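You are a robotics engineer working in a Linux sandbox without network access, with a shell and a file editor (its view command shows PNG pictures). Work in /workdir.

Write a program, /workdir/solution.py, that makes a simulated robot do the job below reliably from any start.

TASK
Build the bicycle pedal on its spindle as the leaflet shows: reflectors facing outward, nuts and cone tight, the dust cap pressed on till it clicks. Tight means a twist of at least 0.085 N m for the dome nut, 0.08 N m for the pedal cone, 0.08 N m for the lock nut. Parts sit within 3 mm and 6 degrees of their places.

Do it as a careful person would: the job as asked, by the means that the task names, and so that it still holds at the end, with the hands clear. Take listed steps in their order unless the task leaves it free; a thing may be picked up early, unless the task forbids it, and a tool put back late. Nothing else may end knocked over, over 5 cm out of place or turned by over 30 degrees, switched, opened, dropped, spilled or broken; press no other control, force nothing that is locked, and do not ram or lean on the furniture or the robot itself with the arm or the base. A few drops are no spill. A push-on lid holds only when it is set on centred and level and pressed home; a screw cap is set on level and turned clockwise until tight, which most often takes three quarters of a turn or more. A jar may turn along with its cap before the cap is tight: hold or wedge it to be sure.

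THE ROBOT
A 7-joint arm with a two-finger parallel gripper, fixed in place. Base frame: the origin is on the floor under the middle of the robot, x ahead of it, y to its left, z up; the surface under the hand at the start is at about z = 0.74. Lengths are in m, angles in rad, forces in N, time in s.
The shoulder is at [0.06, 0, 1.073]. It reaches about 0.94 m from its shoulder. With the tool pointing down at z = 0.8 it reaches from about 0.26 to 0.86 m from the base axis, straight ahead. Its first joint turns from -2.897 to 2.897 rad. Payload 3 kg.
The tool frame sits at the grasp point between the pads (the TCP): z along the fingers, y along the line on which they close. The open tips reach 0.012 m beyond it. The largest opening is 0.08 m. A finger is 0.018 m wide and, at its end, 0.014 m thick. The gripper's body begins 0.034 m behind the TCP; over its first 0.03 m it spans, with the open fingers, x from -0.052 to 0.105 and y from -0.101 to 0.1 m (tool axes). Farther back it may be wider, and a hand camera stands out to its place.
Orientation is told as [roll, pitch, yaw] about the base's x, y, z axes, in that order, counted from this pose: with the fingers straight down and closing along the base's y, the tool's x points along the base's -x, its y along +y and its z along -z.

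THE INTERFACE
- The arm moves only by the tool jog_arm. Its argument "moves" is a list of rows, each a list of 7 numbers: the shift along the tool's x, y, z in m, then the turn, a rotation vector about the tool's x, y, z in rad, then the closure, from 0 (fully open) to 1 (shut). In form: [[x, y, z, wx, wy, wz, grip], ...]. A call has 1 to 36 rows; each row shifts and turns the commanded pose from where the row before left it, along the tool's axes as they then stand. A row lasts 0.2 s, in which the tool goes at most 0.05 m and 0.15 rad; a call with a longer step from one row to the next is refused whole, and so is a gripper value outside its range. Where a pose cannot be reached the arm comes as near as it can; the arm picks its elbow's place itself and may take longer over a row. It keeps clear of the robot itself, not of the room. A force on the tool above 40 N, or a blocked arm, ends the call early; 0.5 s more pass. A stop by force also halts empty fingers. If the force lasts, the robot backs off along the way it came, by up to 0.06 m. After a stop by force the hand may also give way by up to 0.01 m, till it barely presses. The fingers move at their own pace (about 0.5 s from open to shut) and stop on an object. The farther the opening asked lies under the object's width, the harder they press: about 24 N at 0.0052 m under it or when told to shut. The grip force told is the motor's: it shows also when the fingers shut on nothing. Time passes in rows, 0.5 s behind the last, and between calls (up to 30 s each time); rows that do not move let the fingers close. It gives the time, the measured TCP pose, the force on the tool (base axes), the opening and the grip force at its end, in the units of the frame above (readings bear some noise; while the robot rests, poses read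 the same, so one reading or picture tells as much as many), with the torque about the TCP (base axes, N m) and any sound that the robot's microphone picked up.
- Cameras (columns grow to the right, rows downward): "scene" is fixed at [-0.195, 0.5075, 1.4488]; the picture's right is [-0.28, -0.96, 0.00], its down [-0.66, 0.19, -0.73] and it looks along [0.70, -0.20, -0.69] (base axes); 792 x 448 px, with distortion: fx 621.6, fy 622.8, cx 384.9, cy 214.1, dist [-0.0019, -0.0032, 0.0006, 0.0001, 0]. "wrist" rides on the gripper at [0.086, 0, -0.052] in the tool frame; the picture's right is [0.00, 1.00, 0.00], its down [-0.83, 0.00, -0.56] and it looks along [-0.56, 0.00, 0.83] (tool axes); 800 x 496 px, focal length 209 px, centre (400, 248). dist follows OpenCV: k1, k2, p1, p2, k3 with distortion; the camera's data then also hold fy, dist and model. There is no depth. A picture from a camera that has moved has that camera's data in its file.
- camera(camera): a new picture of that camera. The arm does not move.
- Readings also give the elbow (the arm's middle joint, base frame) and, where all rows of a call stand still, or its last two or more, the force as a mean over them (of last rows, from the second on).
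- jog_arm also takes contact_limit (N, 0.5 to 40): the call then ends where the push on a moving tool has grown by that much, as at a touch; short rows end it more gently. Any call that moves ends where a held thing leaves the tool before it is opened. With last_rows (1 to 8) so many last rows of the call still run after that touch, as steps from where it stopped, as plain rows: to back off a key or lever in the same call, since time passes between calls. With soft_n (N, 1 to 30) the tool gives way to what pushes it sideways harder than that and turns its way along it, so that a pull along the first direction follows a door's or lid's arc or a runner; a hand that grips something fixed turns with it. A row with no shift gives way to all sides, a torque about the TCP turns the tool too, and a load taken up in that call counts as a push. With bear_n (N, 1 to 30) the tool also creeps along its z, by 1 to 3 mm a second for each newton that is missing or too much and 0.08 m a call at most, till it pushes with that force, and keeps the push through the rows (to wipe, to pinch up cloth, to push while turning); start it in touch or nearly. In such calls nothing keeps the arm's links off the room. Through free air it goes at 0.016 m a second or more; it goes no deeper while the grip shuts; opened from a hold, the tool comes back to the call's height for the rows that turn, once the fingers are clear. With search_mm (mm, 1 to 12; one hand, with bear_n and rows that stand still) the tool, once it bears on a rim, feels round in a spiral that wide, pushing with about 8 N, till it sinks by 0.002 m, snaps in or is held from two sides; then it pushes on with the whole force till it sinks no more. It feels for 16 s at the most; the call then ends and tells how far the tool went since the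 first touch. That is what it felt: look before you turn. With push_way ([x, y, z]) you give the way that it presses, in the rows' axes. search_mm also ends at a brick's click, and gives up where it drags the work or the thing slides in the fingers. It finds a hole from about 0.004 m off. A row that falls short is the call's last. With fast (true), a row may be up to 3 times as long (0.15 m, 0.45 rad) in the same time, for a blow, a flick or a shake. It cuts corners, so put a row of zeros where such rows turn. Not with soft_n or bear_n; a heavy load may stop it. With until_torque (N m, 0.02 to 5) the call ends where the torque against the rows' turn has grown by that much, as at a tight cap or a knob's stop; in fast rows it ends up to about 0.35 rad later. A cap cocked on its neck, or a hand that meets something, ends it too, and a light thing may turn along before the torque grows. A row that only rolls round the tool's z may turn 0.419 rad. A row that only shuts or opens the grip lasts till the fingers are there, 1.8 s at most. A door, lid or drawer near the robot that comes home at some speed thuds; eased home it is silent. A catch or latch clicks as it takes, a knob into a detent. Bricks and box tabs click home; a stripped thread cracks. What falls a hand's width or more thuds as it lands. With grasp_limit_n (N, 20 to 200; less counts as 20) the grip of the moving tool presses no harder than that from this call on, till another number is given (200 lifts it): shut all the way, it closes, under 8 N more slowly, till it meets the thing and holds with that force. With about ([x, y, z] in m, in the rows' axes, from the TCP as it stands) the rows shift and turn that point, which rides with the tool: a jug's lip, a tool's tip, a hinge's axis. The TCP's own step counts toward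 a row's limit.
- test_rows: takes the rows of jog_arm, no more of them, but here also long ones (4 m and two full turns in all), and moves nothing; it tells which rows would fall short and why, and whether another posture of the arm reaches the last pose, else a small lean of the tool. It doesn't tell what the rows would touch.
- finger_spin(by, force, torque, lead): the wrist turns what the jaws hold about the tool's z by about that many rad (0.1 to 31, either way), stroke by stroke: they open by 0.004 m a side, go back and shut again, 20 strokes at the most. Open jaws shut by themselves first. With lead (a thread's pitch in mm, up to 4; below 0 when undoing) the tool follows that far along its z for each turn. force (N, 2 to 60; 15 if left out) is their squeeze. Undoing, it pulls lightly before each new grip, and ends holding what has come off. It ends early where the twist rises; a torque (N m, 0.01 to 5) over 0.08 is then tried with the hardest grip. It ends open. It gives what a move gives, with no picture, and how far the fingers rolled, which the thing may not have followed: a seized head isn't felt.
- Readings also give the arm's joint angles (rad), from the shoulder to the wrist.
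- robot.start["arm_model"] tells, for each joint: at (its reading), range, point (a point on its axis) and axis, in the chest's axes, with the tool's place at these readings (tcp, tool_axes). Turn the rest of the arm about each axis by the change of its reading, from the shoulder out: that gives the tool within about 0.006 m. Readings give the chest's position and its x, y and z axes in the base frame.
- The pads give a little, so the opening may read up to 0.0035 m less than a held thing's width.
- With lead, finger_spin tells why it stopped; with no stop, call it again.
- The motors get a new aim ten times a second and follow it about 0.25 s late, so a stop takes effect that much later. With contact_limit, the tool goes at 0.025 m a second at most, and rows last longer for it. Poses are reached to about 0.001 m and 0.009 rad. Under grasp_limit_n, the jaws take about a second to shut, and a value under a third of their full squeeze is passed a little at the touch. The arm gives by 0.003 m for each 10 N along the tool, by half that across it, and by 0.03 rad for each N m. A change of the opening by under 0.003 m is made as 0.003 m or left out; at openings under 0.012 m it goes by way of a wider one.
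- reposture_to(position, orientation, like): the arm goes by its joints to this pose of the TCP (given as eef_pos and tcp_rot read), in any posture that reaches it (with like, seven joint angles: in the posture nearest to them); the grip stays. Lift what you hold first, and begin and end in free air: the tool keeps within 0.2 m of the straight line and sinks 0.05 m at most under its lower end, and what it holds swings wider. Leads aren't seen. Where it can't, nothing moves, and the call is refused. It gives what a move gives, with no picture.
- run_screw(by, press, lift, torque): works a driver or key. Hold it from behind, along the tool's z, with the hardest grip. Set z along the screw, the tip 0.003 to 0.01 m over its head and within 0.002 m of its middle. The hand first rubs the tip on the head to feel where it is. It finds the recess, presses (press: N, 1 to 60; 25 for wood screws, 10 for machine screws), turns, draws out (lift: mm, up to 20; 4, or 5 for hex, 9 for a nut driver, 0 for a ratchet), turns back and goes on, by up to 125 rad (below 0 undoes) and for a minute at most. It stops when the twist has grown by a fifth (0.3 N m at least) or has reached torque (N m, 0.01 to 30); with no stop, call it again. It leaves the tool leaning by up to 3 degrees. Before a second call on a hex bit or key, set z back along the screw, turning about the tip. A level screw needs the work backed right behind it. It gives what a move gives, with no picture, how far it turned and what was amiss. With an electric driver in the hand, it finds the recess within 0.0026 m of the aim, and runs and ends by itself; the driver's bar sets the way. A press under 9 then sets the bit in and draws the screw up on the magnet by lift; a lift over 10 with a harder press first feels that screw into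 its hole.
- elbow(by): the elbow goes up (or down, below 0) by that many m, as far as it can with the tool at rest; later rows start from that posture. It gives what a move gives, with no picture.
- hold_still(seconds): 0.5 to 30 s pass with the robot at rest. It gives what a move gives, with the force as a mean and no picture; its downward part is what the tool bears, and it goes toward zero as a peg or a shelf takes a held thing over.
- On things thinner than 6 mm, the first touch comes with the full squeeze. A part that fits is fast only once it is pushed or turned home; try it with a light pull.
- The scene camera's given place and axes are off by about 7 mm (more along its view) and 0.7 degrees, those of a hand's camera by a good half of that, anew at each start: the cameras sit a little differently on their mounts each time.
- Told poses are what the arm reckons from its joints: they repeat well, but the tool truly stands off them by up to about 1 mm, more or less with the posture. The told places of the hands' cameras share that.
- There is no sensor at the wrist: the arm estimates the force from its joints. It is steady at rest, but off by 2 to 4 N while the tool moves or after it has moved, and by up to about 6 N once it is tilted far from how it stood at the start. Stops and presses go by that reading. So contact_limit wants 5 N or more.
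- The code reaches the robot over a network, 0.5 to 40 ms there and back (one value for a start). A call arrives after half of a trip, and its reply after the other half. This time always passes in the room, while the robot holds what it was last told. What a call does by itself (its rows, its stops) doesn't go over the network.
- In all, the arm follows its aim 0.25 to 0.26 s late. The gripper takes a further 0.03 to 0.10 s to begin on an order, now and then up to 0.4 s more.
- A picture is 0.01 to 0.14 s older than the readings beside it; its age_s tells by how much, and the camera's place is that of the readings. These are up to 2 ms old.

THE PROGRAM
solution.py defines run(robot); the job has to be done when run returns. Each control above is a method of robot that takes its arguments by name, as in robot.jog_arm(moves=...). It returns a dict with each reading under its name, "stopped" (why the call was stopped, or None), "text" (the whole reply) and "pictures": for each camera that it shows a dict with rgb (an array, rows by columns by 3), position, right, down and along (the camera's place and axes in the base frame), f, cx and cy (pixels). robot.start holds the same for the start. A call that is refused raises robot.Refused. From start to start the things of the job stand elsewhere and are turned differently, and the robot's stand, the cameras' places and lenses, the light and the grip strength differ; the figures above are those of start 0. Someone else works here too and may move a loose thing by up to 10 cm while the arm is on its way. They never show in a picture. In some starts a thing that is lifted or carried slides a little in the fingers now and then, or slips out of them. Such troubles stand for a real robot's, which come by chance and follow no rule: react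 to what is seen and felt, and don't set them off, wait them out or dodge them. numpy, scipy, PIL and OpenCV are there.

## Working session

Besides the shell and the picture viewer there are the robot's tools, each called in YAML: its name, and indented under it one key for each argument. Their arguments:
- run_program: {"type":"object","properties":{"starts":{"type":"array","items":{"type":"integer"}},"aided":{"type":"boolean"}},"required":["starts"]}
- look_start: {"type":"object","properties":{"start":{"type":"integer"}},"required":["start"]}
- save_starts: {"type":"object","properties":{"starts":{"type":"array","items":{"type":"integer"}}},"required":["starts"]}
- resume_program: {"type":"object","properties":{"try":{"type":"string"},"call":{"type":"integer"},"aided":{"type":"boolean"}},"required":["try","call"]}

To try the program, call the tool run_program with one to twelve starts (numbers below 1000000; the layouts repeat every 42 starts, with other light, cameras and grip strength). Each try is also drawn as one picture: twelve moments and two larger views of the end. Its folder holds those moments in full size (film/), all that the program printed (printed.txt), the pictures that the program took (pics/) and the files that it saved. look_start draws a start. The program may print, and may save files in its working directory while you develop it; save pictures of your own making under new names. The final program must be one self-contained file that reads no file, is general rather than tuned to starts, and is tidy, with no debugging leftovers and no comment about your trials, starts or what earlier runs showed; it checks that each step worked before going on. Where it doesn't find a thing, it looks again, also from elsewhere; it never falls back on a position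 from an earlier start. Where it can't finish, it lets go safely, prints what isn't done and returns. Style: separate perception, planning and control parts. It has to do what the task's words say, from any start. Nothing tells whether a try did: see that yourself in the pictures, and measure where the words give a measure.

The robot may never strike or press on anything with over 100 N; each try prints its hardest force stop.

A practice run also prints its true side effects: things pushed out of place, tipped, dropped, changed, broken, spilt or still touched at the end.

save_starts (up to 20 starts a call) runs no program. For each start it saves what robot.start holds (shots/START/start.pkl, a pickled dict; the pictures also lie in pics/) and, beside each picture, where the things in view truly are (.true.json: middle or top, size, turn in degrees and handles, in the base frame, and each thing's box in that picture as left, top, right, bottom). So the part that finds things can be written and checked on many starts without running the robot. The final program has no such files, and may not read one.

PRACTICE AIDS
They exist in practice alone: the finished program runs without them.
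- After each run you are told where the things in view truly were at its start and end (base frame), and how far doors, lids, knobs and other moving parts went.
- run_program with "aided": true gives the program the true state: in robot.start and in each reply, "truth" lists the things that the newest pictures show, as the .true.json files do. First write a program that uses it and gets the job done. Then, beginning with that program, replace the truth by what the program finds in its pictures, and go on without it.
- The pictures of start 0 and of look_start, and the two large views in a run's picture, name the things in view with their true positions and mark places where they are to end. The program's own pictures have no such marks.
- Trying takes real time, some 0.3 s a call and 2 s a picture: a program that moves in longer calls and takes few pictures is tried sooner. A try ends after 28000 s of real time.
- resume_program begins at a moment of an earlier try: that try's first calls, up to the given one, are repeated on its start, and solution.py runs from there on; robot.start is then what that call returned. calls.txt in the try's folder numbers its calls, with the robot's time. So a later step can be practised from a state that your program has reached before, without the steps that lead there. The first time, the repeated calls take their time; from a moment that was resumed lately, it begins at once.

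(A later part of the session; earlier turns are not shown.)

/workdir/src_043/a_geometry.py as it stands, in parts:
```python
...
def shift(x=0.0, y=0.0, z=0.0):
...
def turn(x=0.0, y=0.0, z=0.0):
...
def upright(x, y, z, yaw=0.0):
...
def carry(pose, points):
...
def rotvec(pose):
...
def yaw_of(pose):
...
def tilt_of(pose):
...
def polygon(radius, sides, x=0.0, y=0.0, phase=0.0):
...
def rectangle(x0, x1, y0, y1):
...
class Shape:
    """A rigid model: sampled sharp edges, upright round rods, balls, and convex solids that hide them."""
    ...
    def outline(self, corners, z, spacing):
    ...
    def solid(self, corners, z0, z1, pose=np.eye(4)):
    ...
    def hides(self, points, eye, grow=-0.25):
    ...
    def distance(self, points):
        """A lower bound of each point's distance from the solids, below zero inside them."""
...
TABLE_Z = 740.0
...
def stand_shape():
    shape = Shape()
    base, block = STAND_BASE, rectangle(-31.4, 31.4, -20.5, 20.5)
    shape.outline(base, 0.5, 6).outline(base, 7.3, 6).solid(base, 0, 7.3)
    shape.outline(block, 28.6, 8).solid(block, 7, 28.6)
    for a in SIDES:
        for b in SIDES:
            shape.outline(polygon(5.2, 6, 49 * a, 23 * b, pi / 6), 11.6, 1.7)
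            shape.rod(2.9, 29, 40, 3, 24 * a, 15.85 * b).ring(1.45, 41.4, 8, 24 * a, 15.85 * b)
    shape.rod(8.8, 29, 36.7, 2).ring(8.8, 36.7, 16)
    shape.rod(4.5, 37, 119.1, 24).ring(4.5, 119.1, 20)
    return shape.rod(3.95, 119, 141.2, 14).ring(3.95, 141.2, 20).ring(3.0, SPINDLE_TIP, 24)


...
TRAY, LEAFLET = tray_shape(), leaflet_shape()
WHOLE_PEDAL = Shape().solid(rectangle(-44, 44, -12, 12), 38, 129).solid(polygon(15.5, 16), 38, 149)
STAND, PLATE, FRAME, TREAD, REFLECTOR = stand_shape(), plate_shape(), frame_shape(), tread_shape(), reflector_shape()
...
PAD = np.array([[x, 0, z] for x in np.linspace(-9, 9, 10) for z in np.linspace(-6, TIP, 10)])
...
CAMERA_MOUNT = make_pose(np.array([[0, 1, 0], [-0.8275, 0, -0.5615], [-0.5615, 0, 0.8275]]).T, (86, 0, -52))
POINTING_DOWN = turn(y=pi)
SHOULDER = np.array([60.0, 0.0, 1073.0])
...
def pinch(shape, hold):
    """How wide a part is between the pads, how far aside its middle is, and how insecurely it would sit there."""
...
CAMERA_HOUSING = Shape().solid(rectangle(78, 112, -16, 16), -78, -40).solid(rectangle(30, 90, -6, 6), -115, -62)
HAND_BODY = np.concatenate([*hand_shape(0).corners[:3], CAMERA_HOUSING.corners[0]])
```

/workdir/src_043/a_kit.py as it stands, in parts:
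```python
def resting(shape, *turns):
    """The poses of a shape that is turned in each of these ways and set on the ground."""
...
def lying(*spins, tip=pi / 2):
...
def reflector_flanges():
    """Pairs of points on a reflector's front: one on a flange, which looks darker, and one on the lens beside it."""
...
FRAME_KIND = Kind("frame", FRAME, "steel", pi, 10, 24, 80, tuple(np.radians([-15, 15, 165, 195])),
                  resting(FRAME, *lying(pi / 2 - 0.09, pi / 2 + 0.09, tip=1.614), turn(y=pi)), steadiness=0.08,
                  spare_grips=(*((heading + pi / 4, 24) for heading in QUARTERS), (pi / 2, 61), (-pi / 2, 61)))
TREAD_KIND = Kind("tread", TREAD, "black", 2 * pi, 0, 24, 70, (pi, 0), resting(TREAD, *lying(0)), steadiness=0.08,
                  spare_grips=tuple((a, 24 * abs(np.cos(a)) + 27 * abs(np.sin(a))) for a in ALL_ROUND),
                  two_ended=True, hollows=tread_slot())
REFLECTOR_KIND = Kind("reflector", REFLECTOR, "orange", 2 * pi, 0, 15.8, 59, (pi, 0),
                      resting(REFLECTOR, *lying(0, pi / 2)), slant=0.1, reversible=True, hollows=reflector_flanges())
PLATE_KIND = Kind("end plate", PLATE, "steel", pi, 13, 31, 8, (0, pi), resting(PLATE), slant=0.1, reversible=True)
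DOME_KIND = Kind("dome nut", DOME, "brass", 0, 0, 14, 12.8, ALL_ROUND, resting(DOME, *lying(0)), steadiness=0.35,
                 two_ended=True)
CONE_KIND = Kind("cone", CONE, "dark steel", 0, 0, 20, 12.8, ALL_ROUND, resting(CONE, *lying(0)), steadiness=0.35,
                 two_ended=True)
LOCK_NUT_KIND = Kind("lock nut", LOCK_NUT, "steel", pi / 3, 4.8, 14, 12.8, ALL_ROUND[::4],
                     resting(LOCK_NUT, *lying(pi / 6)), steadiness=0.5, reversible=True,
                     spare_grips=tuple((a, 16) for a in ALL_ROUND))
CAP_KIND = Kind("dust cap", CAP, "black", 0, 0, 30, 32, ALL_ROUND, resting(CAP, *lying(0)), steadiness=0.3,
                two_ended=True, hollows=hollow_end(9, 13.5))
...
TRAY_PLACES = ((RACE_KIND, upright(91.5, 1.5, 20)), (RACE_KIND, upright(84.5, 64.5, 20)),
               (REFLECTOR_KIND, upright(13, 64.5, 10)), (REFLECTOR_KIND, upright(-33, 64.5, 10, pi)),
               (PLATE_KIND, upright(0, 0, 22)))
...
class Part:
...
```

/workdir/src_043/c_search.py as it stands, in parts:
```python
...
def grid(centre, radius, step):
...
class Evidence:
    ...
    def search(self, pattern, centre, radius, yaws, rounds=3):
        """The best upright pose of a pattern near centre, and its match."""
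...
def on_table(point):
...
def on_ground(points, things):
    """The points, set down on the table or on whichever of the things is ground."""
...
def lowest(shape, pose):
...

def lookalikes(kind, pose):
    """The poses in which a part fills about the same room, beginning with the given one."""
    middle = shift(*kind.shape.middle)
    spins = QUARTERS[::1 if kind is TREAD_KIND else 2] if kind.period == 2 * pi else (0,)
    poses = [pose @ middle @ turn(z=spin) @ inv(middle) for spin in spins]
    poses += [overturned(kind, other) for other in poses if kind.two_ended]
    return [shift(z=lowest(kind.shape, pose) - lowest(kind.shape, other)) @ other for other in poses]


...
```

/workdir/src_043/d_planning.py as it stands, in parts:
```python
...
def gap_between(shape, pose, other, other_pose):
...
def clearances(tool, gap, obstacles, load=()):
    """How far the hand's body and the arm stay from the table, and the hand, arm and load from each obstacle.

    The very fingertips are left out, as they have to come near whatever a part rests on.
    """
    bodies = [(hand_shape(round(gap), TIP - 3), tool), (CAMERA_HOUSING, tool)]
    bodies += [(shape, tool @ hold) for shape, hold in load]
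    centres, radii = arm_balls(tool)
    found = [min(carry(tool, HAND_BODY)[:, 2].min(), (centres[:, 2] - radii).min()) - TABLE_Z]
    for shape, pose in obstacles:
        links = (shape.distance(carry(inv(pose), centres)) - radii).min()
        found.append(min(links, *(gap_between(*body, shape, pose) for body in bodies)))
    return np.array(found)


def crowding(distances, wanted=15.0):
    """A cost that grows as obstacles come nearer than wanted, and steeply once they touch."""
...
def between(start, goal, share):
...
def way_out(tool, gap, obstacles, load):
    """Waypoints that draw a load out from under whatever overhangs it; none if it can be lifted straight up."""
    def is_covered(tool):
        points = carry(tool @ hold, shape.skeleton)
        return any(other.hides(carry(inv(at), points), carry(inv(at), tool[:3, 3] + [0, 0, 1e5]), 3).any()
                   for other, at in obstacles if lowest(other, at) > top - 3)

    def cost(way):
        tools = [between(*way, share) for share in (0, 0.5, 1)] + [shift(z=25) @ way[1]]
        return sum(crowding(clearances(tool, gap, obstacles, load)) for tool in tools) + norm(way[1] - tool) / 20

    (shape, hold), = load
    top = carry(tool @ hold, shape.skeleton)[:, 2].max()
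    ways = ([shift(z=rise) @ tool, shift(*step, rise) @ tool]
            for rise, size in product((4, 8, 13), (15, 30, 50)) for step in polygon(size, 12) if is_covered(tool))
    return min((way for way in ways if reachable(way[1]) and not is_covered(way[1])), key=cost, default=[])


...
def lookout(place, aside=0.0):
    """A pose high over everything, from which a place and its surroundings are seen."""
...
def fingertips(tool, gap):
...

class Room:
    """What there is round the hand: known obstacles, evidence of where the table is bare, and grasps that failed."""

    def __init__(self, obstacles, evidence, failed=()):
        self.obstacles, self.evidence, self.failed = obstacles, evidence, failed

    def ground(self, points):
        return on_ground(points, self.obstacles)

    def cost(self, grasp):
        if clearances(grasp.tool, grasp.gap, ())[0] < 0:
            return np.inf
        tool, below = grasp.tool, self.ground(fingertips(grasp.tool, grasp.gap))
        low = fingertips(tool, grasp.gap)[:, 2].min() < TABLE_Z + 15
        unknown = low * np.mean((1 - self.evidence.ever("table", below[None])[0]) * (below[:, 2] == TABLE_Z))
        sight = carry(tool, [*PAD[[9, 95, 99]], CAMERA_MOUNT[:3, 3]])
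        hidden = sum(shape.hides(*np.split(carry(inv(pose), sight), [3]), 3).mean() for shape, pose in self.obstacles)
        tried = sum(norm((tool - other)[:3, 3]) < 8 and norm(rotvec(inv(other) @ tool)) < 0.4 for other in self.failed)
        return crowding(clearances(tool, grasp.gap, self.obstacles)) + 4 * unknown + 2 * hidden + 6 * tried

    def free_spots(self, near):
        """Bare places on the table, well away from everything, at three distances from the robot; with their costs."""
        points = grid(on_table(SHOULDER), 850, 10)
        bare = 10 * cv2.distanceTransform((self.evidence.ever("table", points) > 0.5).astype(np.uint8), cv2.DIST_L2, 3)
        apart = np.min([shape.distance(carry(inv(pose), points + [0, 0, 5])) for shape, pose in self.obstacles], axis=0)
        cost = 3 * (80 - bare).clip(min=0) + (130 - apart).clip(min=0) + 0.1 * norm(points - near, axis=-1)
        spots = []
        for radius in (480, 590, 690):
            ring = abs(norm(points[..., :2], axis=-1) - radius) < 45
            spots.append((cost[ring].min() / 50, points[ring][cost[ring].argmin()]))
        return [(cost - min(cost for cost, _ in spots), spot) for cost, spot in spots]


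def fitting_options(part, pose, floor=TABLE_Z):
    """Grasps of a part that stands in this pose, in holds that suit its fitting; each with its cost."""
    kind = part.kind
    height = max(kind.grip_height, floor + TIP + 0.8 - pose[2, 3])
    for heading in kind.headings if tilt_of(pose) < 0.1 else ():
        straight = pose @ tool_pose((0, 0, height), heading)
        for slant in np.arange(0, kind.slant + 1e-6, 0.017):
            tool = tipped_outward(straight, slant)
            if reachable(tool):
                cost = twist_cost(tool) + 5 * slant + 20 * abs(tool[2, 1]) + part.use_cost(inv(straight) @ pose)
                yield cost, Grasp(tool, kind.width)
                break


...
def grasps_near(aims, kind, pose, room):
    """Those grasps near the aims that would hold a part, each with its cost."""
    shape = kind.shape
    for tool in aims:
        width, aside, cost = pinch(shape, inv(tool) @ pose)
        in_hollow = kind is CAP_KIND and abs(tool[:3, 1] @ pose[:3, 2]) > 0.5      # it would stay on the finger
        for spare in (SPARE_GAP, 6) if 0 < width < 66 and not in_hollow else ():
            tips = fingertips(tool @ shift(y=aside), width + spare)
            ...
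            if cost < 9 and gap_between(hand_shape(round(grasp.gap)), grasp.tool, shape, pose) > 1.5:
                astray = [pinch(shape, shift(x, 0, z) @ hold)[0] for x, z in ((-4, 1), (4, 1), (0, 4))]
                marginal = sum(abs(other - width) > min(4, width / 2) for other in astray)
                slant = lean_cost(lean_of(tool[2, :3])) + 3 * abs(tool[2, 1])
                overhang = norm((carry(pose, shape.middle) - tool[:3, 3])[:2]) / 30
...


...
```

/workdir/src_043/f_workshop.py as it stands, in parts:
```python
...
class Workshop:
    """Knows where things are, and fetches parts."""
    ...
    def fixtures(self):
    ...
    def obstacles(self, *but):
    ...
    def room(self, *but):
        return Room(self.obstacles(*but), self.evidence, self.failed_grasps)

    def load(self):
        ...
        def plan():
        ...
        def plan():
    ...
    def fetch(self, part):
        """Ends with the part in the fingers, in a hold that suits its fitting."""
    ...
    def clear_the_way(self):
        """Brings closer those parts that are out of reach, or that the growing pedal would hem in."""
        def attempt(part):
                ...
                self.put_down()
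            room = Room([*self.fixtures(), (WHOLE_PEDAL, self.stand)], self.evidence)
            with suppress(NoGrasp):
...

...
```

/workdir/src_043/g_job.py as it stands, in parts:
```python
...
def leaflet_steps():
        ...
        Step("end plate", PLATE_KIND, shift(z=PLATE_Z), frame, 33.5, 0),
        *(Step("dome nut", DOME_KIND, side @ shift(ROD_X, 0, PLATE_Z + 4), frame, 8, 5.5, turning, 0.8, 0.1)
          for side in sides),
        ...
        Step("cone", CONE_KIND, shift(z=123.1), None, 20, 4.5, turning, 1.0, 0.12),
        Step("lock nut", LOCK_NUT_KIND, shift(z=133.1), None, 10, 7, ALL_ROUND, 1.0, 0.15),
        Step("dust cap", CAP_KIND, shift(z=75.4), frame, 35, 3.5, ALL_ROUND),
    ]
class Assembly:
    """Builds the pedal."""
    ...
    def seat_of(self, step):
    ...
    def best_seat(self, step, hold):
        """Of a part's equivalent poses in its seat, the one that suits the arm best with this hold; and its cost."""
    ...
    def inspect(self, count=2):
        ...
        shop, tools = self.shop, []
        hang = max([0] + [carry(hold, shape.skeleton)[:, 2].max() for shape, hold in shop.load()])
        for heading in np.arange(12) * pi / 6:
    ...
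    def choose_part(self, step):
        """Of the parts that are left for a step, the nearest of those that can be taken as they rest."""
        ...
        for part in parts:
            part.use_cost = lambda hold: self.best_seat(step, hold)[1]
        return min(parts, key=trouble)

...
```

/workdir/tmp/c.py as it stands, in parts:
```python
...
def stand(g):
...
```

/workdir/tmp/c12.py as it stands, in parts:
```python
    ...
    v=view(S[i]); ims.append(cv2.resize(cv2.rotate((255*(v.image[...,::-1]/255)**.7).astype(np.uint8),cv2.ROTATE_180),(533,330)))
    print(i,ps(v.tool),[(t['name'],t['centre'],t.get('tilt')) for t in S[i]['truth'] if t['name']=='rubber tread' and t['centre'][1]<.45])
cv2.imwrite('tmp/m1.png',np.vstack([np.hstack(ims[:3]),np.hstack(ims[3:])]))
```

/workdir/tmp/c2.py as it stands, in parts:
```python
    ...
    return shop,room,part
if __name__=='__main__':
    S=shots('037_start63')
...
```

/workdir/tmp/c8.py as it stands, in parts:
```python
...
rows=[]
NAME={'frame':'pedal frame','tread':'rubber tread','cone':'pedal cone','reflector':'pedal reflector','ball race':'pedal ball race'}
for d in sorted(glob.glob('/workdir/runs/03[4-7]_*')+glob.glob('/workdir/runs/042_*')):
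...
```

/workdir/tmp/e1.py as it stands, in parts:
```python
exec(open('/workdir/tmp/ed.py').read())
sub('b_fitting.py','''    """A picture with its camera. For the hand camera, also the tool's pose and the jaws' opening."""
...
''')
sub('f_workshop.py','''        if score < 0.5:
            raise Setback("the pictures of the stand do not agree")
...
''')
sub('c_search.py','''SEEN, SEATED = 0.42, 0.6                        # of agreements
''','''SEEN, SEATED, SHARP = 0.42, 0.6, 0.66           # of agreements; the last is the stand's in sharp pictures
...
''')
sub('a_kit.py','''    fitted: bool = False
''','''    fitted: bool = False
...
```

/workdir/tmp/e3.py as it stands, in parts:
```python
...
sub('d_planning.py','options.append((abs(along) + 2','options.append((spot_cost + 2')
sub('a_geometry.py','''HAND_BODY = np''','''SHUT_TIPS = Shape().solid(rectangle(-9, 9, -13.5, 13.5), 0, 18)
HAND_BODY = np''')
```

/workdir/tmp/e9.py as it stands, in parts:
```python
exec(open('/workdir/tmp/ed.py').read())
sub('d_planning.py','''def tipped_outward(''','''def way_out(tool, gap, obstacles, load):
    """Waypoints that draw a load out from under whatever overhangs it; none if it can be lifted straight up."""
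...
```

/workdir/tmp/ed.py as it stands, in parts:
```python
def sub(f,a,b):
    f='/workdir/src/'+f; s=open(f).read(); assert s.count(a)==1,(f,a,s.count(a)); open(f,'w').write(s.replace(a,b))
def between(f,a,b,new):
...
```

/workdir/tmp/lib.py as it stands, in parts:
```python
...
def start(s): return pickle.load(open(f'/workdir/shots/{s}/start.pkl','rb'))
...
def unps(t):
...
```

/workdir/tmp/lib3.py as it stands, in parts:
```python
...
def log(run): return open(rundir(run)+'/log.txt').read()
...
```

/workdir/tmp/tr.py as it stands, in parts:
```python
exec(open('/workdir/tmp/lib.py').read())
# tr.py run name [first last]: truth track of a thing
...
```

View /workdir/tmp/m1.png

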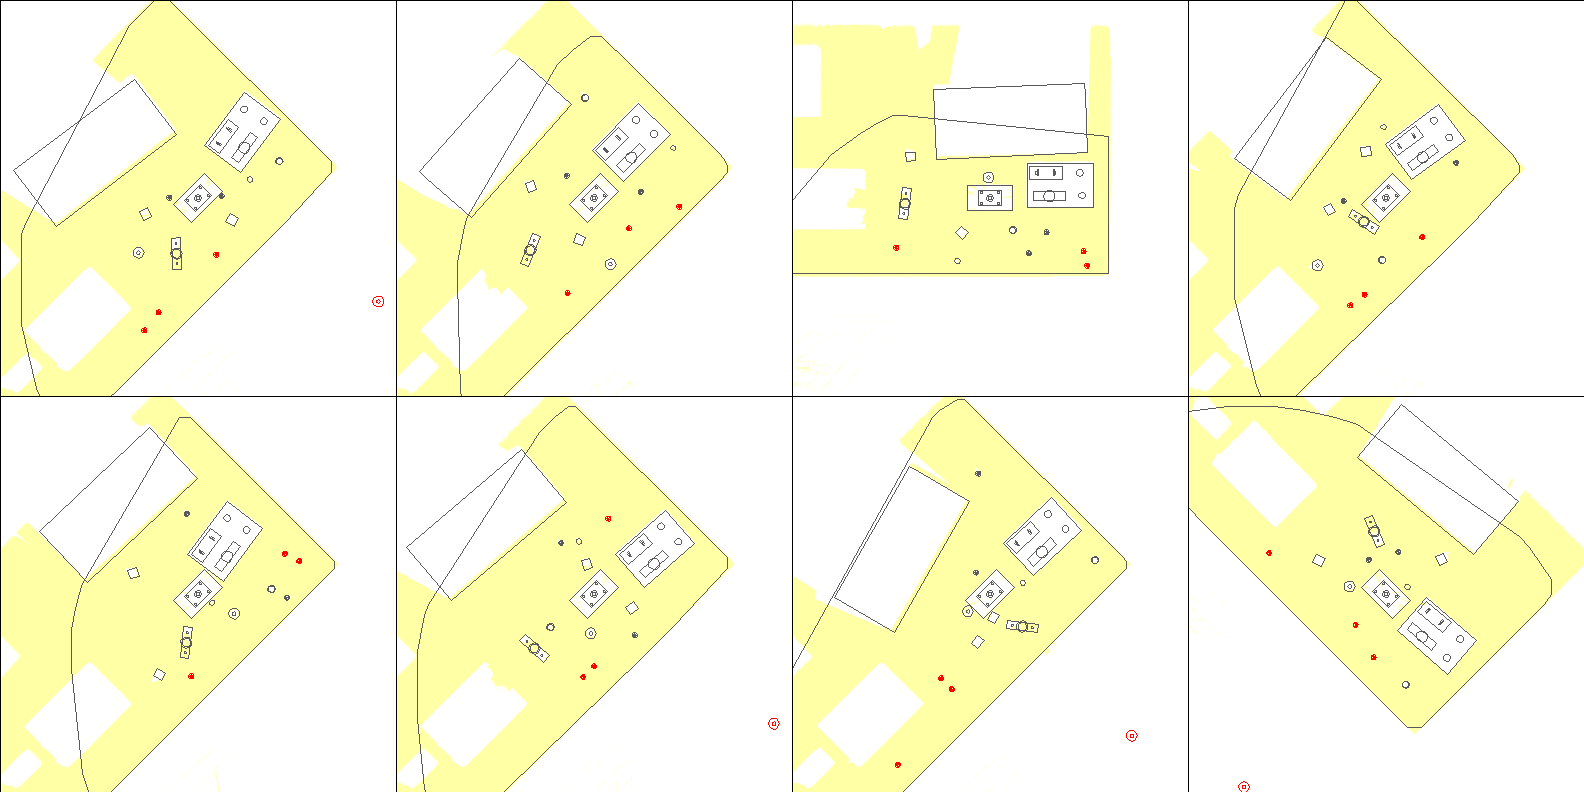

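```bash
cd /workdir; cat > tmp/e2.py <<'E'
exec(open('/workdir/tmp/ed.py').read())
sub('a_geometry.py','''            shape.outline(polygon(5.2, 6, 49 * a, 23 * b, pi / 6), 11.6, 1.7)
''','''            bolt = polygon(5.2, 6, 49 * a, 23 * b, pi / 6)
            shape.outline(bolt, 11.6, 1.7).solid(bolt, 7, 11.6)
''')
sub('a_geometry.py','''HAND_BODY = np''','''WRIST_HANDLE = Shape().solid(np.array([[-44, 0], [-22, -100], [22, -100], [44, 0]]), -160, -104)
HAND_BODY = np''')
sub('d_planning.py','''(CAMERA_HOUSING, tool)]
''','''(CAMERA_HOUSING, tool), (WRIST_HANDLE, tool)]
''')
between('d_planning.py','class Room:','def fitting_options','''class Room:
    """What there is round the hand: the table, evidence of where it is bare, obstacles, and grasps that failed."""

    def __init__(self, table, evidence, obstacles, failed=()):
        self.table, self.evidence, self.obstacles, self.failed = table, evidence, obstacles, failed

    def ground(self, points):
        return on_ground(points, self.obstacles)

    def cost(self, grasp):
        tool, tips = grasp.tool, fingertips(grasp.tool, grasp.gap)
        below = self.ground(tips)
        if clearances(tool, grasp.gap, ())[0] < 0 or any(tips[:, 2] < below[:, 2] - 1):
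            return np.inf
        low = tips[:, 2].min() < TABLE_Z + 15
        unknown = low * np.mean((1 - self.evidence.ever("table", below[None])[0]) * (below[:, 2] == TABLE_Z))
        sight = carry(tool, [*PAD[[9, 95, 99]], CAMERA_MOUNT[:3, 3]])
        hidden = sum(shape.hides(*np.split(carry(inv(pose), sight), [3]), 3).mean() for shape, pose in self.obstacles)
        tried = sum(norm((tool - other)[:3, 3]) < 8 and norm(rotvec(inv(other) @ tool)) < 0.4 for other in self.failed)
        return crowding(clearances(tool, grasp.gap, self.obstacles)) + 4 * unknown + 2 * hidden + 6 * tried

    def free_spots(self, near):
        """Bare places far from the table's edge and from things, at three distances from the robot; with their costs."""
        points = grid(on_table(SHOULDER), 850, 10)
        bare = 10 * cv2.distanceTransform((self.evidence.ever("table", points) > 0.5).astype(np.uint8), cv2.DIST_L2, 3)
        crowded = np.max([(130 if highest(shape, pose) > TABLE_Z + 30 else 85)
                          - shape.distance(carry(inv(pose), points + [0, 0, 5])) for shape, pose in self.obstacles], 0)
        cost = (3 * (60 - bare).clip(min=0) + 1.3 * crowded.clip(min=0) + (150 + self.table.distance(points)).clip(min=0)
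                + 0.1 * norm(points - near, axis=-1))
        spots = []
        for radius in (480, 590, 690):
            ring = abs(norm(points[..., :2], axis=-1) - radius) < 45
            spots.append((cost[ring].min() / 50, points[ring][cost[ring].argmin()]))
        return [(cost - min(cost for cost, _ in spots), spot) for cost, spot in spots]


''')
sub('c_search.py','''def lookalikes(''','''def highest(shape, pose):
    return carry(pose, shape.skeleton)[:, 2].max()


def lookalikes(''')
sub('d_planning.py','''    top = carry(tool @ hold, shape.skeleton)[:, 2].max()
''','''    top = highest(shape, tool @ hold)
''')
sub('d_planning.py','''                astray = [pinch(shape, shift(x, 0, z) @ hold)[0] for x, z in ((-4, 1), (4, 1), (0, 4))]
                marginal = sum(abs(other - width) > min(4, width / 2) for other in astray)
''','''                astray = [pinch(shape, shift(x, 0, z) @ hold) for x, z in ((-4, 1), (4, 1), (0, 3))]
                marginal = sum(abs(other - width) > min(4, width / 2) or risk > 9 for other, _, risk in astray)
''')
sub('f_workshop.py','Room(self.obstacles(*but), self.evidence, self.failed_grasps)','Room(self.table, self.evidence, self.obstacles(*but), self.failed_grasps)')
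sub('f_workshop.py','Room([*self.fixtures(), (WHOLE_PEDAL, self.stand)], self.evidence)','Room(self.table, self.evidence, [*self.fixtures(), (WHOLE_PEDAL, self.stand)])')
sub('g_job.py','''            part.use_cost = lambda hold: self.best_seat(step, hold)[1]
''','''            part.use_cost = lambda hold: max(self.best_seat(step, turn(z=slip) @ hold)[1] for slip in (-0.08, 0.08))
''')
sub('g_job.py','''max([0] + [carry(hold, shape.skeleton)[:, 2].max() for shape, hold in shop.load()])''','''max([0] + [highest(shape, hold) for shape, hold in shop.load()])''')
E
python3 tmp/e2.py; cat > tmp/dry.py <<'E'
# planner-only dry run over the 42 layouts. usage: dry.py srcdir layouts
import sys
SRC=sys.argv[1] if len(sys.argv)>1 and sys.argv[1].startswith('src') else 'src'
exec(open('/workdir/tmp/lib.py').read().replace('/workdir/src/','/workdir/'+SRC+'/'))
def inject(*a): pass
NAME={'pedal frame':FRAME_KIND,'rubber tread':TREAD_KIND,'dome nut':DOME_KIND,'pedal cone':CONE_KIND,'lock nut':LOCK_NUT_KIND,'dust cap':CAP_KIND}
W=pickle.load(open('/workdir/tmp/worlds42.pkl','rb'))
class Bare:
    def __init__(s,table,things): s.table,s.things=table,things
    def ever(s,c,p): return ((s.table.distance(p*[1,1,0]+[0,0,740])<0)&np.all([sh.distance(carry(inv(at),p*[1,1,0]+[0,0,742]))>0 for sh,at in s.things],0)).astype(float)
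class FakeArm:
    gap=80
    def can_reach(s,*g): return True
    def move(s,*g,**k): s.aim=g[-1]; return True
    go=reach_down=move
    def jaws(s,g): s.gap=g
    def raise_elbow(s): pass
    measured=property(lambda s:s.aim)
class Dry(Workshop):
    def travel(s,goal): s.arm.aim=goal
    def check_hold(s): pass
    def locate(s,part): part.lost=False; return True
    def pick(s,part,plan):
        g=plan(); c=clearances(g.tool,g.gap,s.obstacles(part)); tips=fingertips(g.tool,g.gap)
        s.log.append([part.kind.name,round(float(c.min()),1),round(float((s.room(part).ground(tips)-tips)[:,2].max()),1),round(np.degrees(tilt_of(g.tool@POINTING_DOWN))),None])
        s.held,s.hold,s.taken_with,part.stowed=part,inv(g.tool)@part.pose,g,False; s.arm.aim=shift(z=25)@g.tool; s.arm.gap=g.width
    def put_down(s):
        p=s.held; Workshop.put_down(s); s.log[-1][-1]=round(float(-s.table.distance(on_table(p.pose[:3,3])))); p.lost=False
def dry_shop(n):
    st,lf,tray,poses=W[n]; arm=FakeArm(); arm.aim=lookout(st[:3,3]); s=Dry(arm); s.log=[]
    s.stand,s.leaflet,s.tray=st,lf,tray
    yaw=np.round(yaw_of(lf)/(pi/4))*pi/4; F=upright(0,0,0,yaw); ty=carry(inv(F),tray[:3,3])
    s.table=Shape().solid(rectangle(ty[0]-1000,ty[0]+165,365,1100),0,1480,F)
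    s.parts=[Part(k,tray@p,p,stowed=True) for k,p in TRAY_PLACES]+[Part(NAME[k],p) for k,p in poses]
    s.evidence=Bare(s.table,s.fixtures()+[(TRAY,F@shift(ty[0]-680,520,740))]); return s
def build(s,a,upto=13):
    while a.to_do and len(a.done)<upto:
        step=a.to_do[0]; step.part=a.choose_part(step); s.fetch(step.part)
        seat=a.best_seat(step,s.hold)[0]
        if seat is None: s.log.append(['NOSEAT',0,0,0,0]); seat=a.seat_of(step)
        step.part.pose,step.part.fitted,s.held=seat,True,None; s.arm.aim=shift(z=60)@seat@inv(s.hold); a.done.append(a.to_do.pop(0))
if __name__=='__main__' and sys.argv[0].endswith('dry.py'):
    tot=0; edges=[]
    for n in eval(sys.argv[2]):
        s=dry_shop(n); a=Assembly(s); err=''
        try: s.clear_the_way(); build(s,a)
        except (Setback,Unfinished) as e: err='FAIL '+str(e)
        odd=[tuple(l) for l in s.log if l[-1] is not None and (l[1]<5 or l[-1]<90) or l[1]<3 or l[2]>0]; mv=[l[-1] for l in s.log if l[-1] is not None]; tot+=len(mv); edges+=mv
        print(n,len(mv),*odd,err,flush=True)
    print('moves',tot,'edge',np.percentile(edges,[0,25,50,75]))
E
(time python3 tmp/dry.py src_043 "range(42)" > tmp/dry_old.txt) 2>&1 | grep real & (python3 tmp/dry.py src "range(42)" > tmp/dry_new.txt 2>&1); wait; grep -v "^[0-9]* [0-9] $" tmp/dry_new.txt | cut -c1-170; echo; tail -1 tmp/dry_old.txt; grep -c . tmp/dry_old.txt; grep "FAIL\|NOSEAT" tmp/dry_old.txt
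```

```text
real	3m41.849s
0 3 ('dome nut', 2.5, -0.8, 0, None) 
2 3 ('tread', 1.2, -37.2, 55, 224) ('lock nut', 3.1, -0.8, 35, 169) 
11 5 ('lock nut', 4.1, -0.8, 20, 209) 
16 3 ('lock nut', 2.5, -0.8, 20, 121) 
23 2 ('dome nut', 4.3, -0.8, 0, 170) ('dome nut', 3.6, -0.8, 0, 314) 
26 1 ('dome nut', 3.2, -0.8, 0, 300) 
33 3 ('tread', 39.1, -48.0, 0, 80) 
35 2 ('lock nut', 4.7, -0.8, 5, 135) 
37 3 ('lock nut', 2.9, -0.8, 20, 174) 
moves 83 edge [ 80.  144.5 158.  208. ]

moves 82 edge [ 66.  81. 102. 150.]
43
```

```bash
cd /workdir; cat > tmp/dry2.py <<'E'
# synthetic drops, planner only. usage: dry2.py src seeds
exec(open('/workdir/tmp/dry.py').read())
import time
def dropped(seed):
    rng=np.random.default_rng(seed); n=int(rng.integers(42)); i=int(rng.integers(13))
    s=dry_shop(n); a=Assembly(s); s.clear_the_way(); build(s,a,i); step=a.to_do[0]; part=step.part=a.choose_part(step); k=part.kind
    obs=s.obstacles(part); u=rng.random(); p0=on_table(part.pose[:3,3]*(1-u)+u*s.stand[:3,3])
    for _ in range(100):
        rest=k.rests[rng.integers(len(k.rests)) if rng.random()<.8 else 0]; yaw=rng.uniform(0,7); d=np.r_[rng.normal(0,40,2),0]; p=p0+np.r_[rng.normal(0,15,2),0]
        def at(q):
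            P=upright(*q,yaw)@rest; return shift(z=on_ground(carry(P,[k.shape.middle]),obs)[0,2]-lowest(k.shape,P)+.1)@P
        def free(P): return all(gap_between(k.shape,P,*o)>-.05 for o in obs)
        if not free(at(p)): continue
        for t in range(40):
            if not free(at(p+d/40)): break
            p=p+d/40
        if s.table.distance(p)<-10: break
    part.pose,part.stowed=at(p),False; s.log=[]
    return s,a,part,n,i
if __name__=='__main__' and sys.argv[0].endswith('dry2.py'):
  for seed in eval(sys.argv[2]):
    s,a,part,n,i=dropped(seed); P=part.pose; err=''; NOTES.clear(); t=time.time()
    try: s.fetch(part)
    except (Setback,Unfinished) as e: err='FAIL '+str(e)
    print(seed,'L%d step%d'%(n,i),part.kind.name,'stand',carry(inv(s.stand)@P,part.kind.shape.middle).round(),'tray',carry(inv(s.tray)@P,part.kind.shape.middle)[:2].round(),'tilt %.0f'%np.degrees(tilt_of(P)),[l[1] for l in s.log],[x.split()[0] for x in NOTES if x.split()[0] in('LAST','MAKE','RAKE','DRAG')],'%.0fs'%(time.time()-t),err,flush=True)
E
(timeout 570 python3 tmp/dry2.py src "range(0,400,2)" > tmp/d2a.txt 2>&1 &  timeout 570 python3 tmp/dry2.py src "range(1,400,2)" > tmp/d2b.txt 2>&1; wait); cat tmp/d2a.txt tmp/d2b.txt | wc -l; cat tmp/d2a.txt tmp/d2b.txt | grep "FAIL\|LAST\|RAKE\|Error" | cut -c1-190
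```

```text
77
8 L30 step4 reflector stand [ -1. -20.  32.] tray [-163.   21.] tilt 90 [2.8, 30.3] ['LAST'] 53s 
28 L27 step11 lock nut stand [-62.   0.  11.] tray [-90.  -7.] tilt 0 [3.0, 32.4] ['LAST'] 50s 
34 L2 step0 ball race stand [-31.  -5.  30.] tray [-129.   13.] tilt 0 [3.5, 30.0] ['LAST'] 34s 
48 L5 step5 reflector stand [-61. -21.  15.] tray [-96.  -3.] tilt 90 [8.7, 30.1, 12.3, 24.2, 24.2, 24.2, 24.2] ['LAST'] 54s FAIL the reflector does not come to rest upright
52 L40 step8 dome nut stand [ 54. -11.  14.] tray [-230.    5.] tilt 90 [3.3, 14.4, 28.4] ['LAST'] 64s 
60 L7 step4 reflector stand [-139. -172.   34.] tray [27. 82.] tilt 90 [3.5, 26.8, 26.7, 26.7, 26.7, 26.7, 26.7] [] 18s FAIL the reflector does not come to rest upright
68 L20 step6 end plate stand [-48.   3.   9.] tray [-153.   -2.] tilt 0 [6.3, 12.3] ['LAST'] 31s 
1 L19 step6 end plate stand [13. -4. 31.] tray [-141.   83.] tilt 0 [3.7, 19.6] ['LAST'] 35s 
7 L39 step8 dome nut stand [-3. 43.  7.] tray [-148.  -38.] tilt 90 [2.6, 9.6, 28.4] ['LAST'] 38s 
13 L37 step11 lock nut stand [-26.  -5.  33.] tray [-159.   29.] tilt 0 [] ['LAST'] 62s FAIL there is no way to take the lock nut
15 L39 step9 ball race stand [-48. -19.  13.] tray [-106.   26.] tilt 0 [2.6, 27.3] ['LAST'] 32s 
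19 L24 step5 reflector stand [-14. -17.  58.] tray [-154.   65.] tilt 0 [4.6, 25.9] ['LAST'] 31s 
37 L6 step9 ball race stand [-73. -27.  11.] tray [-54.  16.] tilt 0 [3.4, 32.2] ['LAST'] 18s 
47 L4 step9 ball race stand [-58.  13.   9.] tray [-109.   26.] tilt 0 [3.1, 29.4] ['LAST'] 18s 
49 L1 step4 reflector stand [-65. -40.   8.] tray [-107.   47.] tilt 90 [0.1, 7.2, 12.3, 12.3, 12.3, 12.3, 12.3] [] 19s FAIL the reflector does not come to rest upright
55 L40 step10 cone stand [21. 31. 12.] tray [-199.  -38.] tilt 0 [3.1, 28.9] ['LAST'] 40s 
63 L19 step7 dome nut stand [-23.  27.  15.] tray [-109.   49.] tilt 0 [2.6, 29.5] ['LAST'] 29s 
```

```bash
cd /workdir; cat > tmp/dry3.py <<'E'
exec(open('/workdir/tmp/dry2.py').read())
for seed in eval(sys.argv[2]):
    s,a,part,n,i=dropped(seed); NOTES.clear()
    print(seed,part.pose.round(2)[:3].tolist())
    old=s.put_down
    def pd():
        old(); print('   ',part.pose.round(2)[:3].tolist(),NOTES[-1][-9:])
    s.put_down=pd
    try: s.fetch(part)
    except (Setback,Unfinished) as e: print(e)
E
python3 tmp/dry3.py src "[60,49]" | cut -c1-150 & python3 tmp/dry3.py src_043 "[60,49]" > tmp/o.txt; wait; echo; cut -c1-150 tmp/o.txt
```

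```text
60 [[0.24, -0.0, 0.97, 479.54], [0.97, 0.0, -0.24, 600.33], [-0.0, 1.0, 0.0, 773.7]]
    [[-0.55, -0.0, 0.84, -3.77], [0.84, -0.0, 0.55, 712.45], [-0.0, 1.0, 0.0, 747.9]] 3) lean 0
    [[-0.56, -0.0, 0.83, -13.51], [0.83, -0.0, 0.56, 702.11], [0.0, 1.0, 0.0, 747.9]] 0) lean 0
    [[-0.56, -0.0, 0.83, -13.51], [0.83, -0.0, 0.56, 702.11], [0.0, 1.0, 0.0, 747.9]] 0) lean 0
    [[-0.56, -0.0, 0.83, -13.51], [0.83, -0.0, 0.56, 702.11], [0.0, 1.0, 0.0, 747.9]] 0) lean 0
    [[-0.56, 0.0, 0.83, -13.51], [0.83, -0.0, 0.56, 702.11], [0.0, 1.0, 0.0, 747.9]] 0) lean 0
    [[-0.56, 0.0, 0.83, -13.51], [0.83, -0.0, 0.56, 702.11], [0.0, 1.0, 0.0, 747.9]] 0) lean 0
    [[-0.56, 0.0, 0.83, -13.51], [0.83, -0.0, 0.56, 702.11], [0.0, 1.0, 0.0, 747.9]] 0) lean 0
the reflector does not come to rest upright
49 [[-0.84, -0.0, 0.55, 273.53], [0.55, -0.0, 0.84, 520.18], [-0.0, 1.0, 0.0, 748.0]]
    [[0.99, 0.0, -0.1, 133.54], [-0.1, 0.0, -0.99, 730.94], [-0.0, 1.0, 0.0, 747.9]]  lean -17
    [[-0.1, 0.0, -0.99, 159.52], [-0.99, -0.0, 0.1, 678.67], [-0.0, 1.0, 0.0, 747.9]] 9) lean 0
    [[-0.1, 0.0, -0.99, 159.52], [-0.99, -0.0, 0.1, 678.67], [-0.0, 1.0, 0.0, 747.9]] 9) lean 0
    [[-0.1, 0.0, -0.99, 159.52], [-0.99, -0.0, 0.1, 678.67], [-0.0, 1.0, 0.0, 747.9]] 9) lean 0
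    [[-0.1, 0.0, -0.99, 159.52], [-0.99, -0.0, 0.1, 678.67], [-0.0, 1.0, 0.0, 747.9]] 9) lean 0
    [[-0.1, 0.0, -0.99, 159.52], [-0.99, -0.0, 0.1, 678.67], [-0.0, 1.0, 0.0, 747.9]] 9) lean 0
    [[-0.1, 0.0, -0.99, 159.52], [-0.99, -0.0, 0.1, 678.67], [-0.0, 1.0, 0.0, 747.9]] 9) lean 0
the reflector does not come to rest upright

60 [[0.24, -0.0, 0.97, 479.54], [0.97, 0.0, -0.24, 600.33], [-0.0, 1.0, 0.0, 773.7]]
    [[-0.39, -0.0, 0.92, 123.46], [0.92, 0.0, 0.39, 697.01], [-0.0, 1.0, 0.0, 747.9]] 2) lean 0
    [[-0.42, -0.0, 0.91, 94.01], [0.91, -0.0, 0.42, 685.95], [0.0, 1.0, 0.0, 747.9]] 3) lean 0
    [[-0.46, -0.0, 0.89, 64.62], [0.89, -0.0, 0.46, 674.87], [0.0, 1.0, 0.0, 747.9]] 5) lean 0
    [[-0.5, -0.0, 0.87, 35.3], [0.87, -0.0, 0.5, 653.78], [0.0, 1.0, 0.0, 747.9]] 6) lean 0
    [[-0.53, 0.0, 0.85, 15.81], [0.85, -0.0, 0.53, 633.03], [0.0, 1.0, 0.0, 747.9]] 2) lean 0
    [[-0.55, 0.0, 0.83, -3.6], [0.83, -0.0, 0.55, 602.22], [0.0, 1.0, 0.0, 747.9]] 8) lean 0
    [[-0.56, 0.0, 0.83, -3.58], [0.83, -0.0, 0.56, 592.2], [0.0, 1.0, 0.0, 747.9]] 8) lean 0
the reflector does not come to rest upright
49 [[-0.0, 0.99, -0.12, 263.84], [-0.0, -0.12, -0.99, 550.82], [-1.0, 0.0, 0.0, 752.2]]
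    [[-0.0, 0.99, -0.12, 263.84], [-0.0, -0.12, -0.99, 550.82], [-1.0, 0.0, 0.0, 752.2]] 0) lean 0
    [[-0.0, 0.15, -0.99, 0.47], [-0.0, -0.99, -0.15, 737.6], [-1.0, -0.0, 0.0, 744.8]]  lean -17
    [[-0.93, -0.37, 0.0, -59.87], [0.37, -0.93, 0.0, 733.88], [0.0, 0.0, 1.0, 740.0]] ) lean 40
```

```bash
cd /workdir; cat > tmp/e3.py <<'E'
exec(open('/workdir/tmp/ed.py').read())
sub('a_kit.py','''resting(REFLECTOR, *lying(0, pi / 2)), slant=0.1, reversible=True, hollows=reflector_flanges())''','''resting(REFLECTOR, *lying(0, pi / 2)), slant=0.1, spare_grips=((pi / 2, 6.2), (-pi / 2, 6.2)),
                      reversible=True, hollows=reflector_flanges())''')
E
python3 tmp/e3.py; python3 tmp/dry3.py src "[60,49,48]" | cut -c1-150 & cat > tmp/dry4.py <<'E'
exec(open('/workdir/tmp/dry2.py').read())
for x,y in ((42.5,1.3),(42,8),(48,0),(0,31)):
  for n,i in ((27,0),(27,9)):
    s=dry_shop(n); a=Assembly(s); s.clear_the_way(); build(s,a,i); part=a.to_do[0].part=a.choose_part(a.to_do[0])
    part.pose,part.stowed=s.stand@shift(x,y,7.3),False; s.log=[]; err=''; NOTES.clear()
    try: s.fetch(part)
    except (Setback,Unfinished) as e: err=str(e)
    print(x,y,i,s.log,[x for x in NOTES if 'LAST' in x],err,flush=True)
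E
python3 tmp/dry4.py > tmp/o.txt; wait; cat tmp/o.txt; cat tmp/d_push.py | head -60
```

```text
60 [[0.24, -0.0, 0.97, 479.54], [0.97, 0.0, -0.24, 600.33], [-0.0, 1.0, 0.0, 773.7]]
    [[-0.05, -0.0, 1.0, -9.36], [1.0, 0.0, 0.05, 726.69], [-0.0, 1.0, 0.0, 747.9]] 1) lean 0
    [[0.08, 1.0, 0.0, -7.48], [-1.0, 0.08, 0.0, 729.38], [0.0, 0.0, 1.0, 740.0]] ) lean 40
49 [[-0.84, -0.0, 0.55, 273.53], [0.55, -0.0, 0.84, 520.18], [-0.0, 1.0, 0.0, 748.0]]
    [[-0.05, 0.0, -1.0, 330.5], [-1.0, -0.0, 0.05, 337.44], [-0.0, 1.0, 0.0, 747.9]]  lean -25
    [[-0.93, 0.36, 0.0, 307.3], [-0.36, -0.93, 0.0, 317.0], [0.0, 0.0, 1.0, 740.0]] ) lean 40
48 [[-0.67, -0.0, 0.74, 250.75], [0.74, 0.0, 0.67, 522.71], [-0.0, 1.0, 0.0, 755.3]]
    [[0.47, 0.0, -0.88, 126.26], [-0.88, -0.0, -0.47, 684.87], [-0.0, 1.0, 0.0, 747.9]]  lean -10
    [[-0.42, -0.91, 0.0, 126.8], [0.91, -0.42, 0.0, 703.18], [0.0, 0.0, 1.0, 740.0]] ) lean 40
    [[0.09, -1.0, 0.0, 120.0], [1.0, 0.09, 0.0, 700.0], [0.0, 0.0, 1.0, 740.0]] 0) lean 0
42.5 1.3 0 [] [' LAST RESORT ball race'] there is no way to take the ball race
42.5 1.3 9 [] [' LAST RESORT ball race'] there is no way to take the ball race
42 8 0 [['ball race', 2.7, -0.8, 2, 314], ['ball race', 16.6, -0.8, 0, None]] [' LAST RESORT ball race'] 
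42 8 9 [] [' LAST RESORT ball race'] there is no way to take the ball race
48 0 0 [['ball race', 1.3, -0.8, 3, 303], ['ball race', 30.8, -0.8, 0, None]] [' LAST RESORT ball race'] 
48 0 9 [] [' LAST RESORT ball race'] there is no way to take the ball race
0 31 0 [['ball race', 2.4, -1.0, 19, 105], ['ball race', 23.7, -0.8, 0, None]] [' LAST RESORT ball race'] 
0 31 9 [['ball race', 2.2, -0.8, 22, 161], ['ball race', 27.9, -0.8, 0, None]] [' LAST RESORT ball race'] 


# ======================================================================================
# Planning
# ======================================================================================

UPPER_ARM, FOREARM, HAND_LENGTH, WRIST_OFFSET = 326.6, 392.8, 207.0, 88.0
TWIST_RANGE, LEAST_BEND, MOST_LEAN = (-2.0, 3.55), -0.25, 1.0
SPARE_GAP = 14.0
MARGIN = 18.0
LOOKOUT_Z, CEILING = 1065.0, 1135.0


def outward_of(tool):
    """The direction away from the shoulder and across the fingers, in the tool frame."""
    way = (tool[:3, 3] - SHOULDER) @ tool[:3, :2]
    return way / norm(way)


def wrist_of(tool):
    return carry(tool, [*(-WRIST_OFFSET * outward_of(tool)), -HAND_LENGTH])


def reach_left(tool):
    return UPPER_ARM + FOREARM - norm(wrist_of(tool) - SHOULDER)


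def forearm_of(wrist):
    """The direction from the wrist to the elbow, with the elbow up."""
    span = min(norm(SHOULDER - wrist), UPPER_ARM + FOREARM)
    way = (SHOULDER - wrist) / norm(SHOULDER - wrist)
    up = np.array([0, 0, 1]) - way[2] * way
    cosine = (FOREARM ** 2 - UPPER_ARM ** 2 + span ** 2) / (2 * span * FOREARM)
    return cosine * way + np.sqrt(max(1 - cosine ** 2, 0)) * up / norm(up)


def reachable(tool, spare=4.0):
    x, y = outward_of(tool)
    twists = twist_of(tool), twist_of(tool) + wrap(np.arctan2(-y, -x) - twist_of(tool))
    forearm = -forearm_of(wrist_of(tool)) @ tool[:3, :3]
    return (reach_left(tool) >= spare and norm(tool[:2, 3]) > 290
            and np.arctan2(forearm[:2] @ [x, y], forearm[2]) > LEAST_BEND
            and TWIST_RANGE[0] <= min(twists) and max(twists) <= TWIST_RANGE[1])


def drawn_in(tool, spare=8.0):
    """The pose, brought toward the shoulder as far as the arm's length demands."""
    inward = upright(0, 0, 0, bearing_of(tool[:3, 3]))[:3, 0] * -2
    while reach_left(tool) < spare:
        tool = shift(*inward) @ tool
    return tool


def arm_balls(tool):
    """Centres and radii of balls that fill the wrist and the forearm, whose motor and bar lie on the left."""
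    wrist, outward = wrist_of(tool), tool[:3, :2] @ outward_of(tool)
    left, back = np.cross(outward, tool[:3, 2]), forearm_of(wrist)
    balls = [(carry(tool, [0, 0, -z]), 48) for z in (125, 160, 200, 245)]
    balls += [(wrist + 44 * outward, 50), (wrist, 50), (wrist + 42 * left, 54), (wrist + 84 * left, 54)]
    balls += [(wrist + 80 * left + along * back, 42) for along in (45, 85, 125, 165)]
```

```bash
cd /workdir; cat > tmp/c15.py <<'E'
exec(open('/workdir/tmp/lib3.py').read())
from collections import Counter
C=Counter(); N=0; rows=[]
for d in sorted(glob.glob('/workdir/runs/03[5-7]_*')+glob.glob('/workdir/runs/04[24]_*')):
    run=d.split('/')[-1]; L=log(run)
    stand=unps(re.search(r'# stand (\(.*?\))',L)[1]); tray=unps(re.search(r'# tray (\(.*?\))',L)[1])
    for blk in re.split(r'# STEP',L):
        ds=[m for m in re.finditer(r'SETBACK the part has left',blk)]
        if not ds: continue
        real='INJECTED' not in blk[:ds[0].start()]
        m=re.search(r'#  accept (.*?) (\(.*?\))',blk[ds[0].end():])
        if not m: C['unfound',real]+=1; continue
        k=KINDS[m[1]]; P=unps(m[2]); 
        gs,gt=gap_between(k.shape,P,STAND,stand),gap_between(k.shape,P,TRAY,tray)
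        where='stand' if gs<8 else 'tray' if gt<8 else 'open'
        sb=re.findall(r'SETBACK (.*?) \[',blk[ds[0].end():])
        C[where,real]+=1; C[where,'setbacks']+=len(sb)
        if where=='stand': print(run,k.name,real,carry(inv(stand)@P,k.shape.middle).round(),[s[:22] for s in sb])
print(sorted(C.items(),key=str))
E
python3 tmp/c15.py
```

```text
036_start72 reflector True [-82.   7.   3.] []
037_start55 reflector False [-60.  -4.  27.] ['the jaws closed to 0.0', 'the reflector is out o', 'the reflector is out o', 'the reflector is out o', 'the reflector is out o', 'the reflector is out o', 'the reflector is out o']
037_start66 reflector False [-46. -65.   4.] []
042_start100 tread True [53. 79. 11.] []
042_start100 reflector False [-43. -61.  17.] []
042_start89 reflector False [-96. -13.  14.] []
044_start1031 dome nut True [ 73. -41.   7.] ['the hand does not come', 'the hand does not come', 'the hand does not come']
[(('open', 'setbacks'), 18), (('open', False), 57), (('open', True), 8), (('stand', 'setbacks'), 10), (('stand', False), 4), (('stand', True), 3), (('tray', 'setbacks'), 31), (('tray', False), 23), (('tray', True), 1), (('unfound', False), 20), (('unfound', True), 5)]
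```

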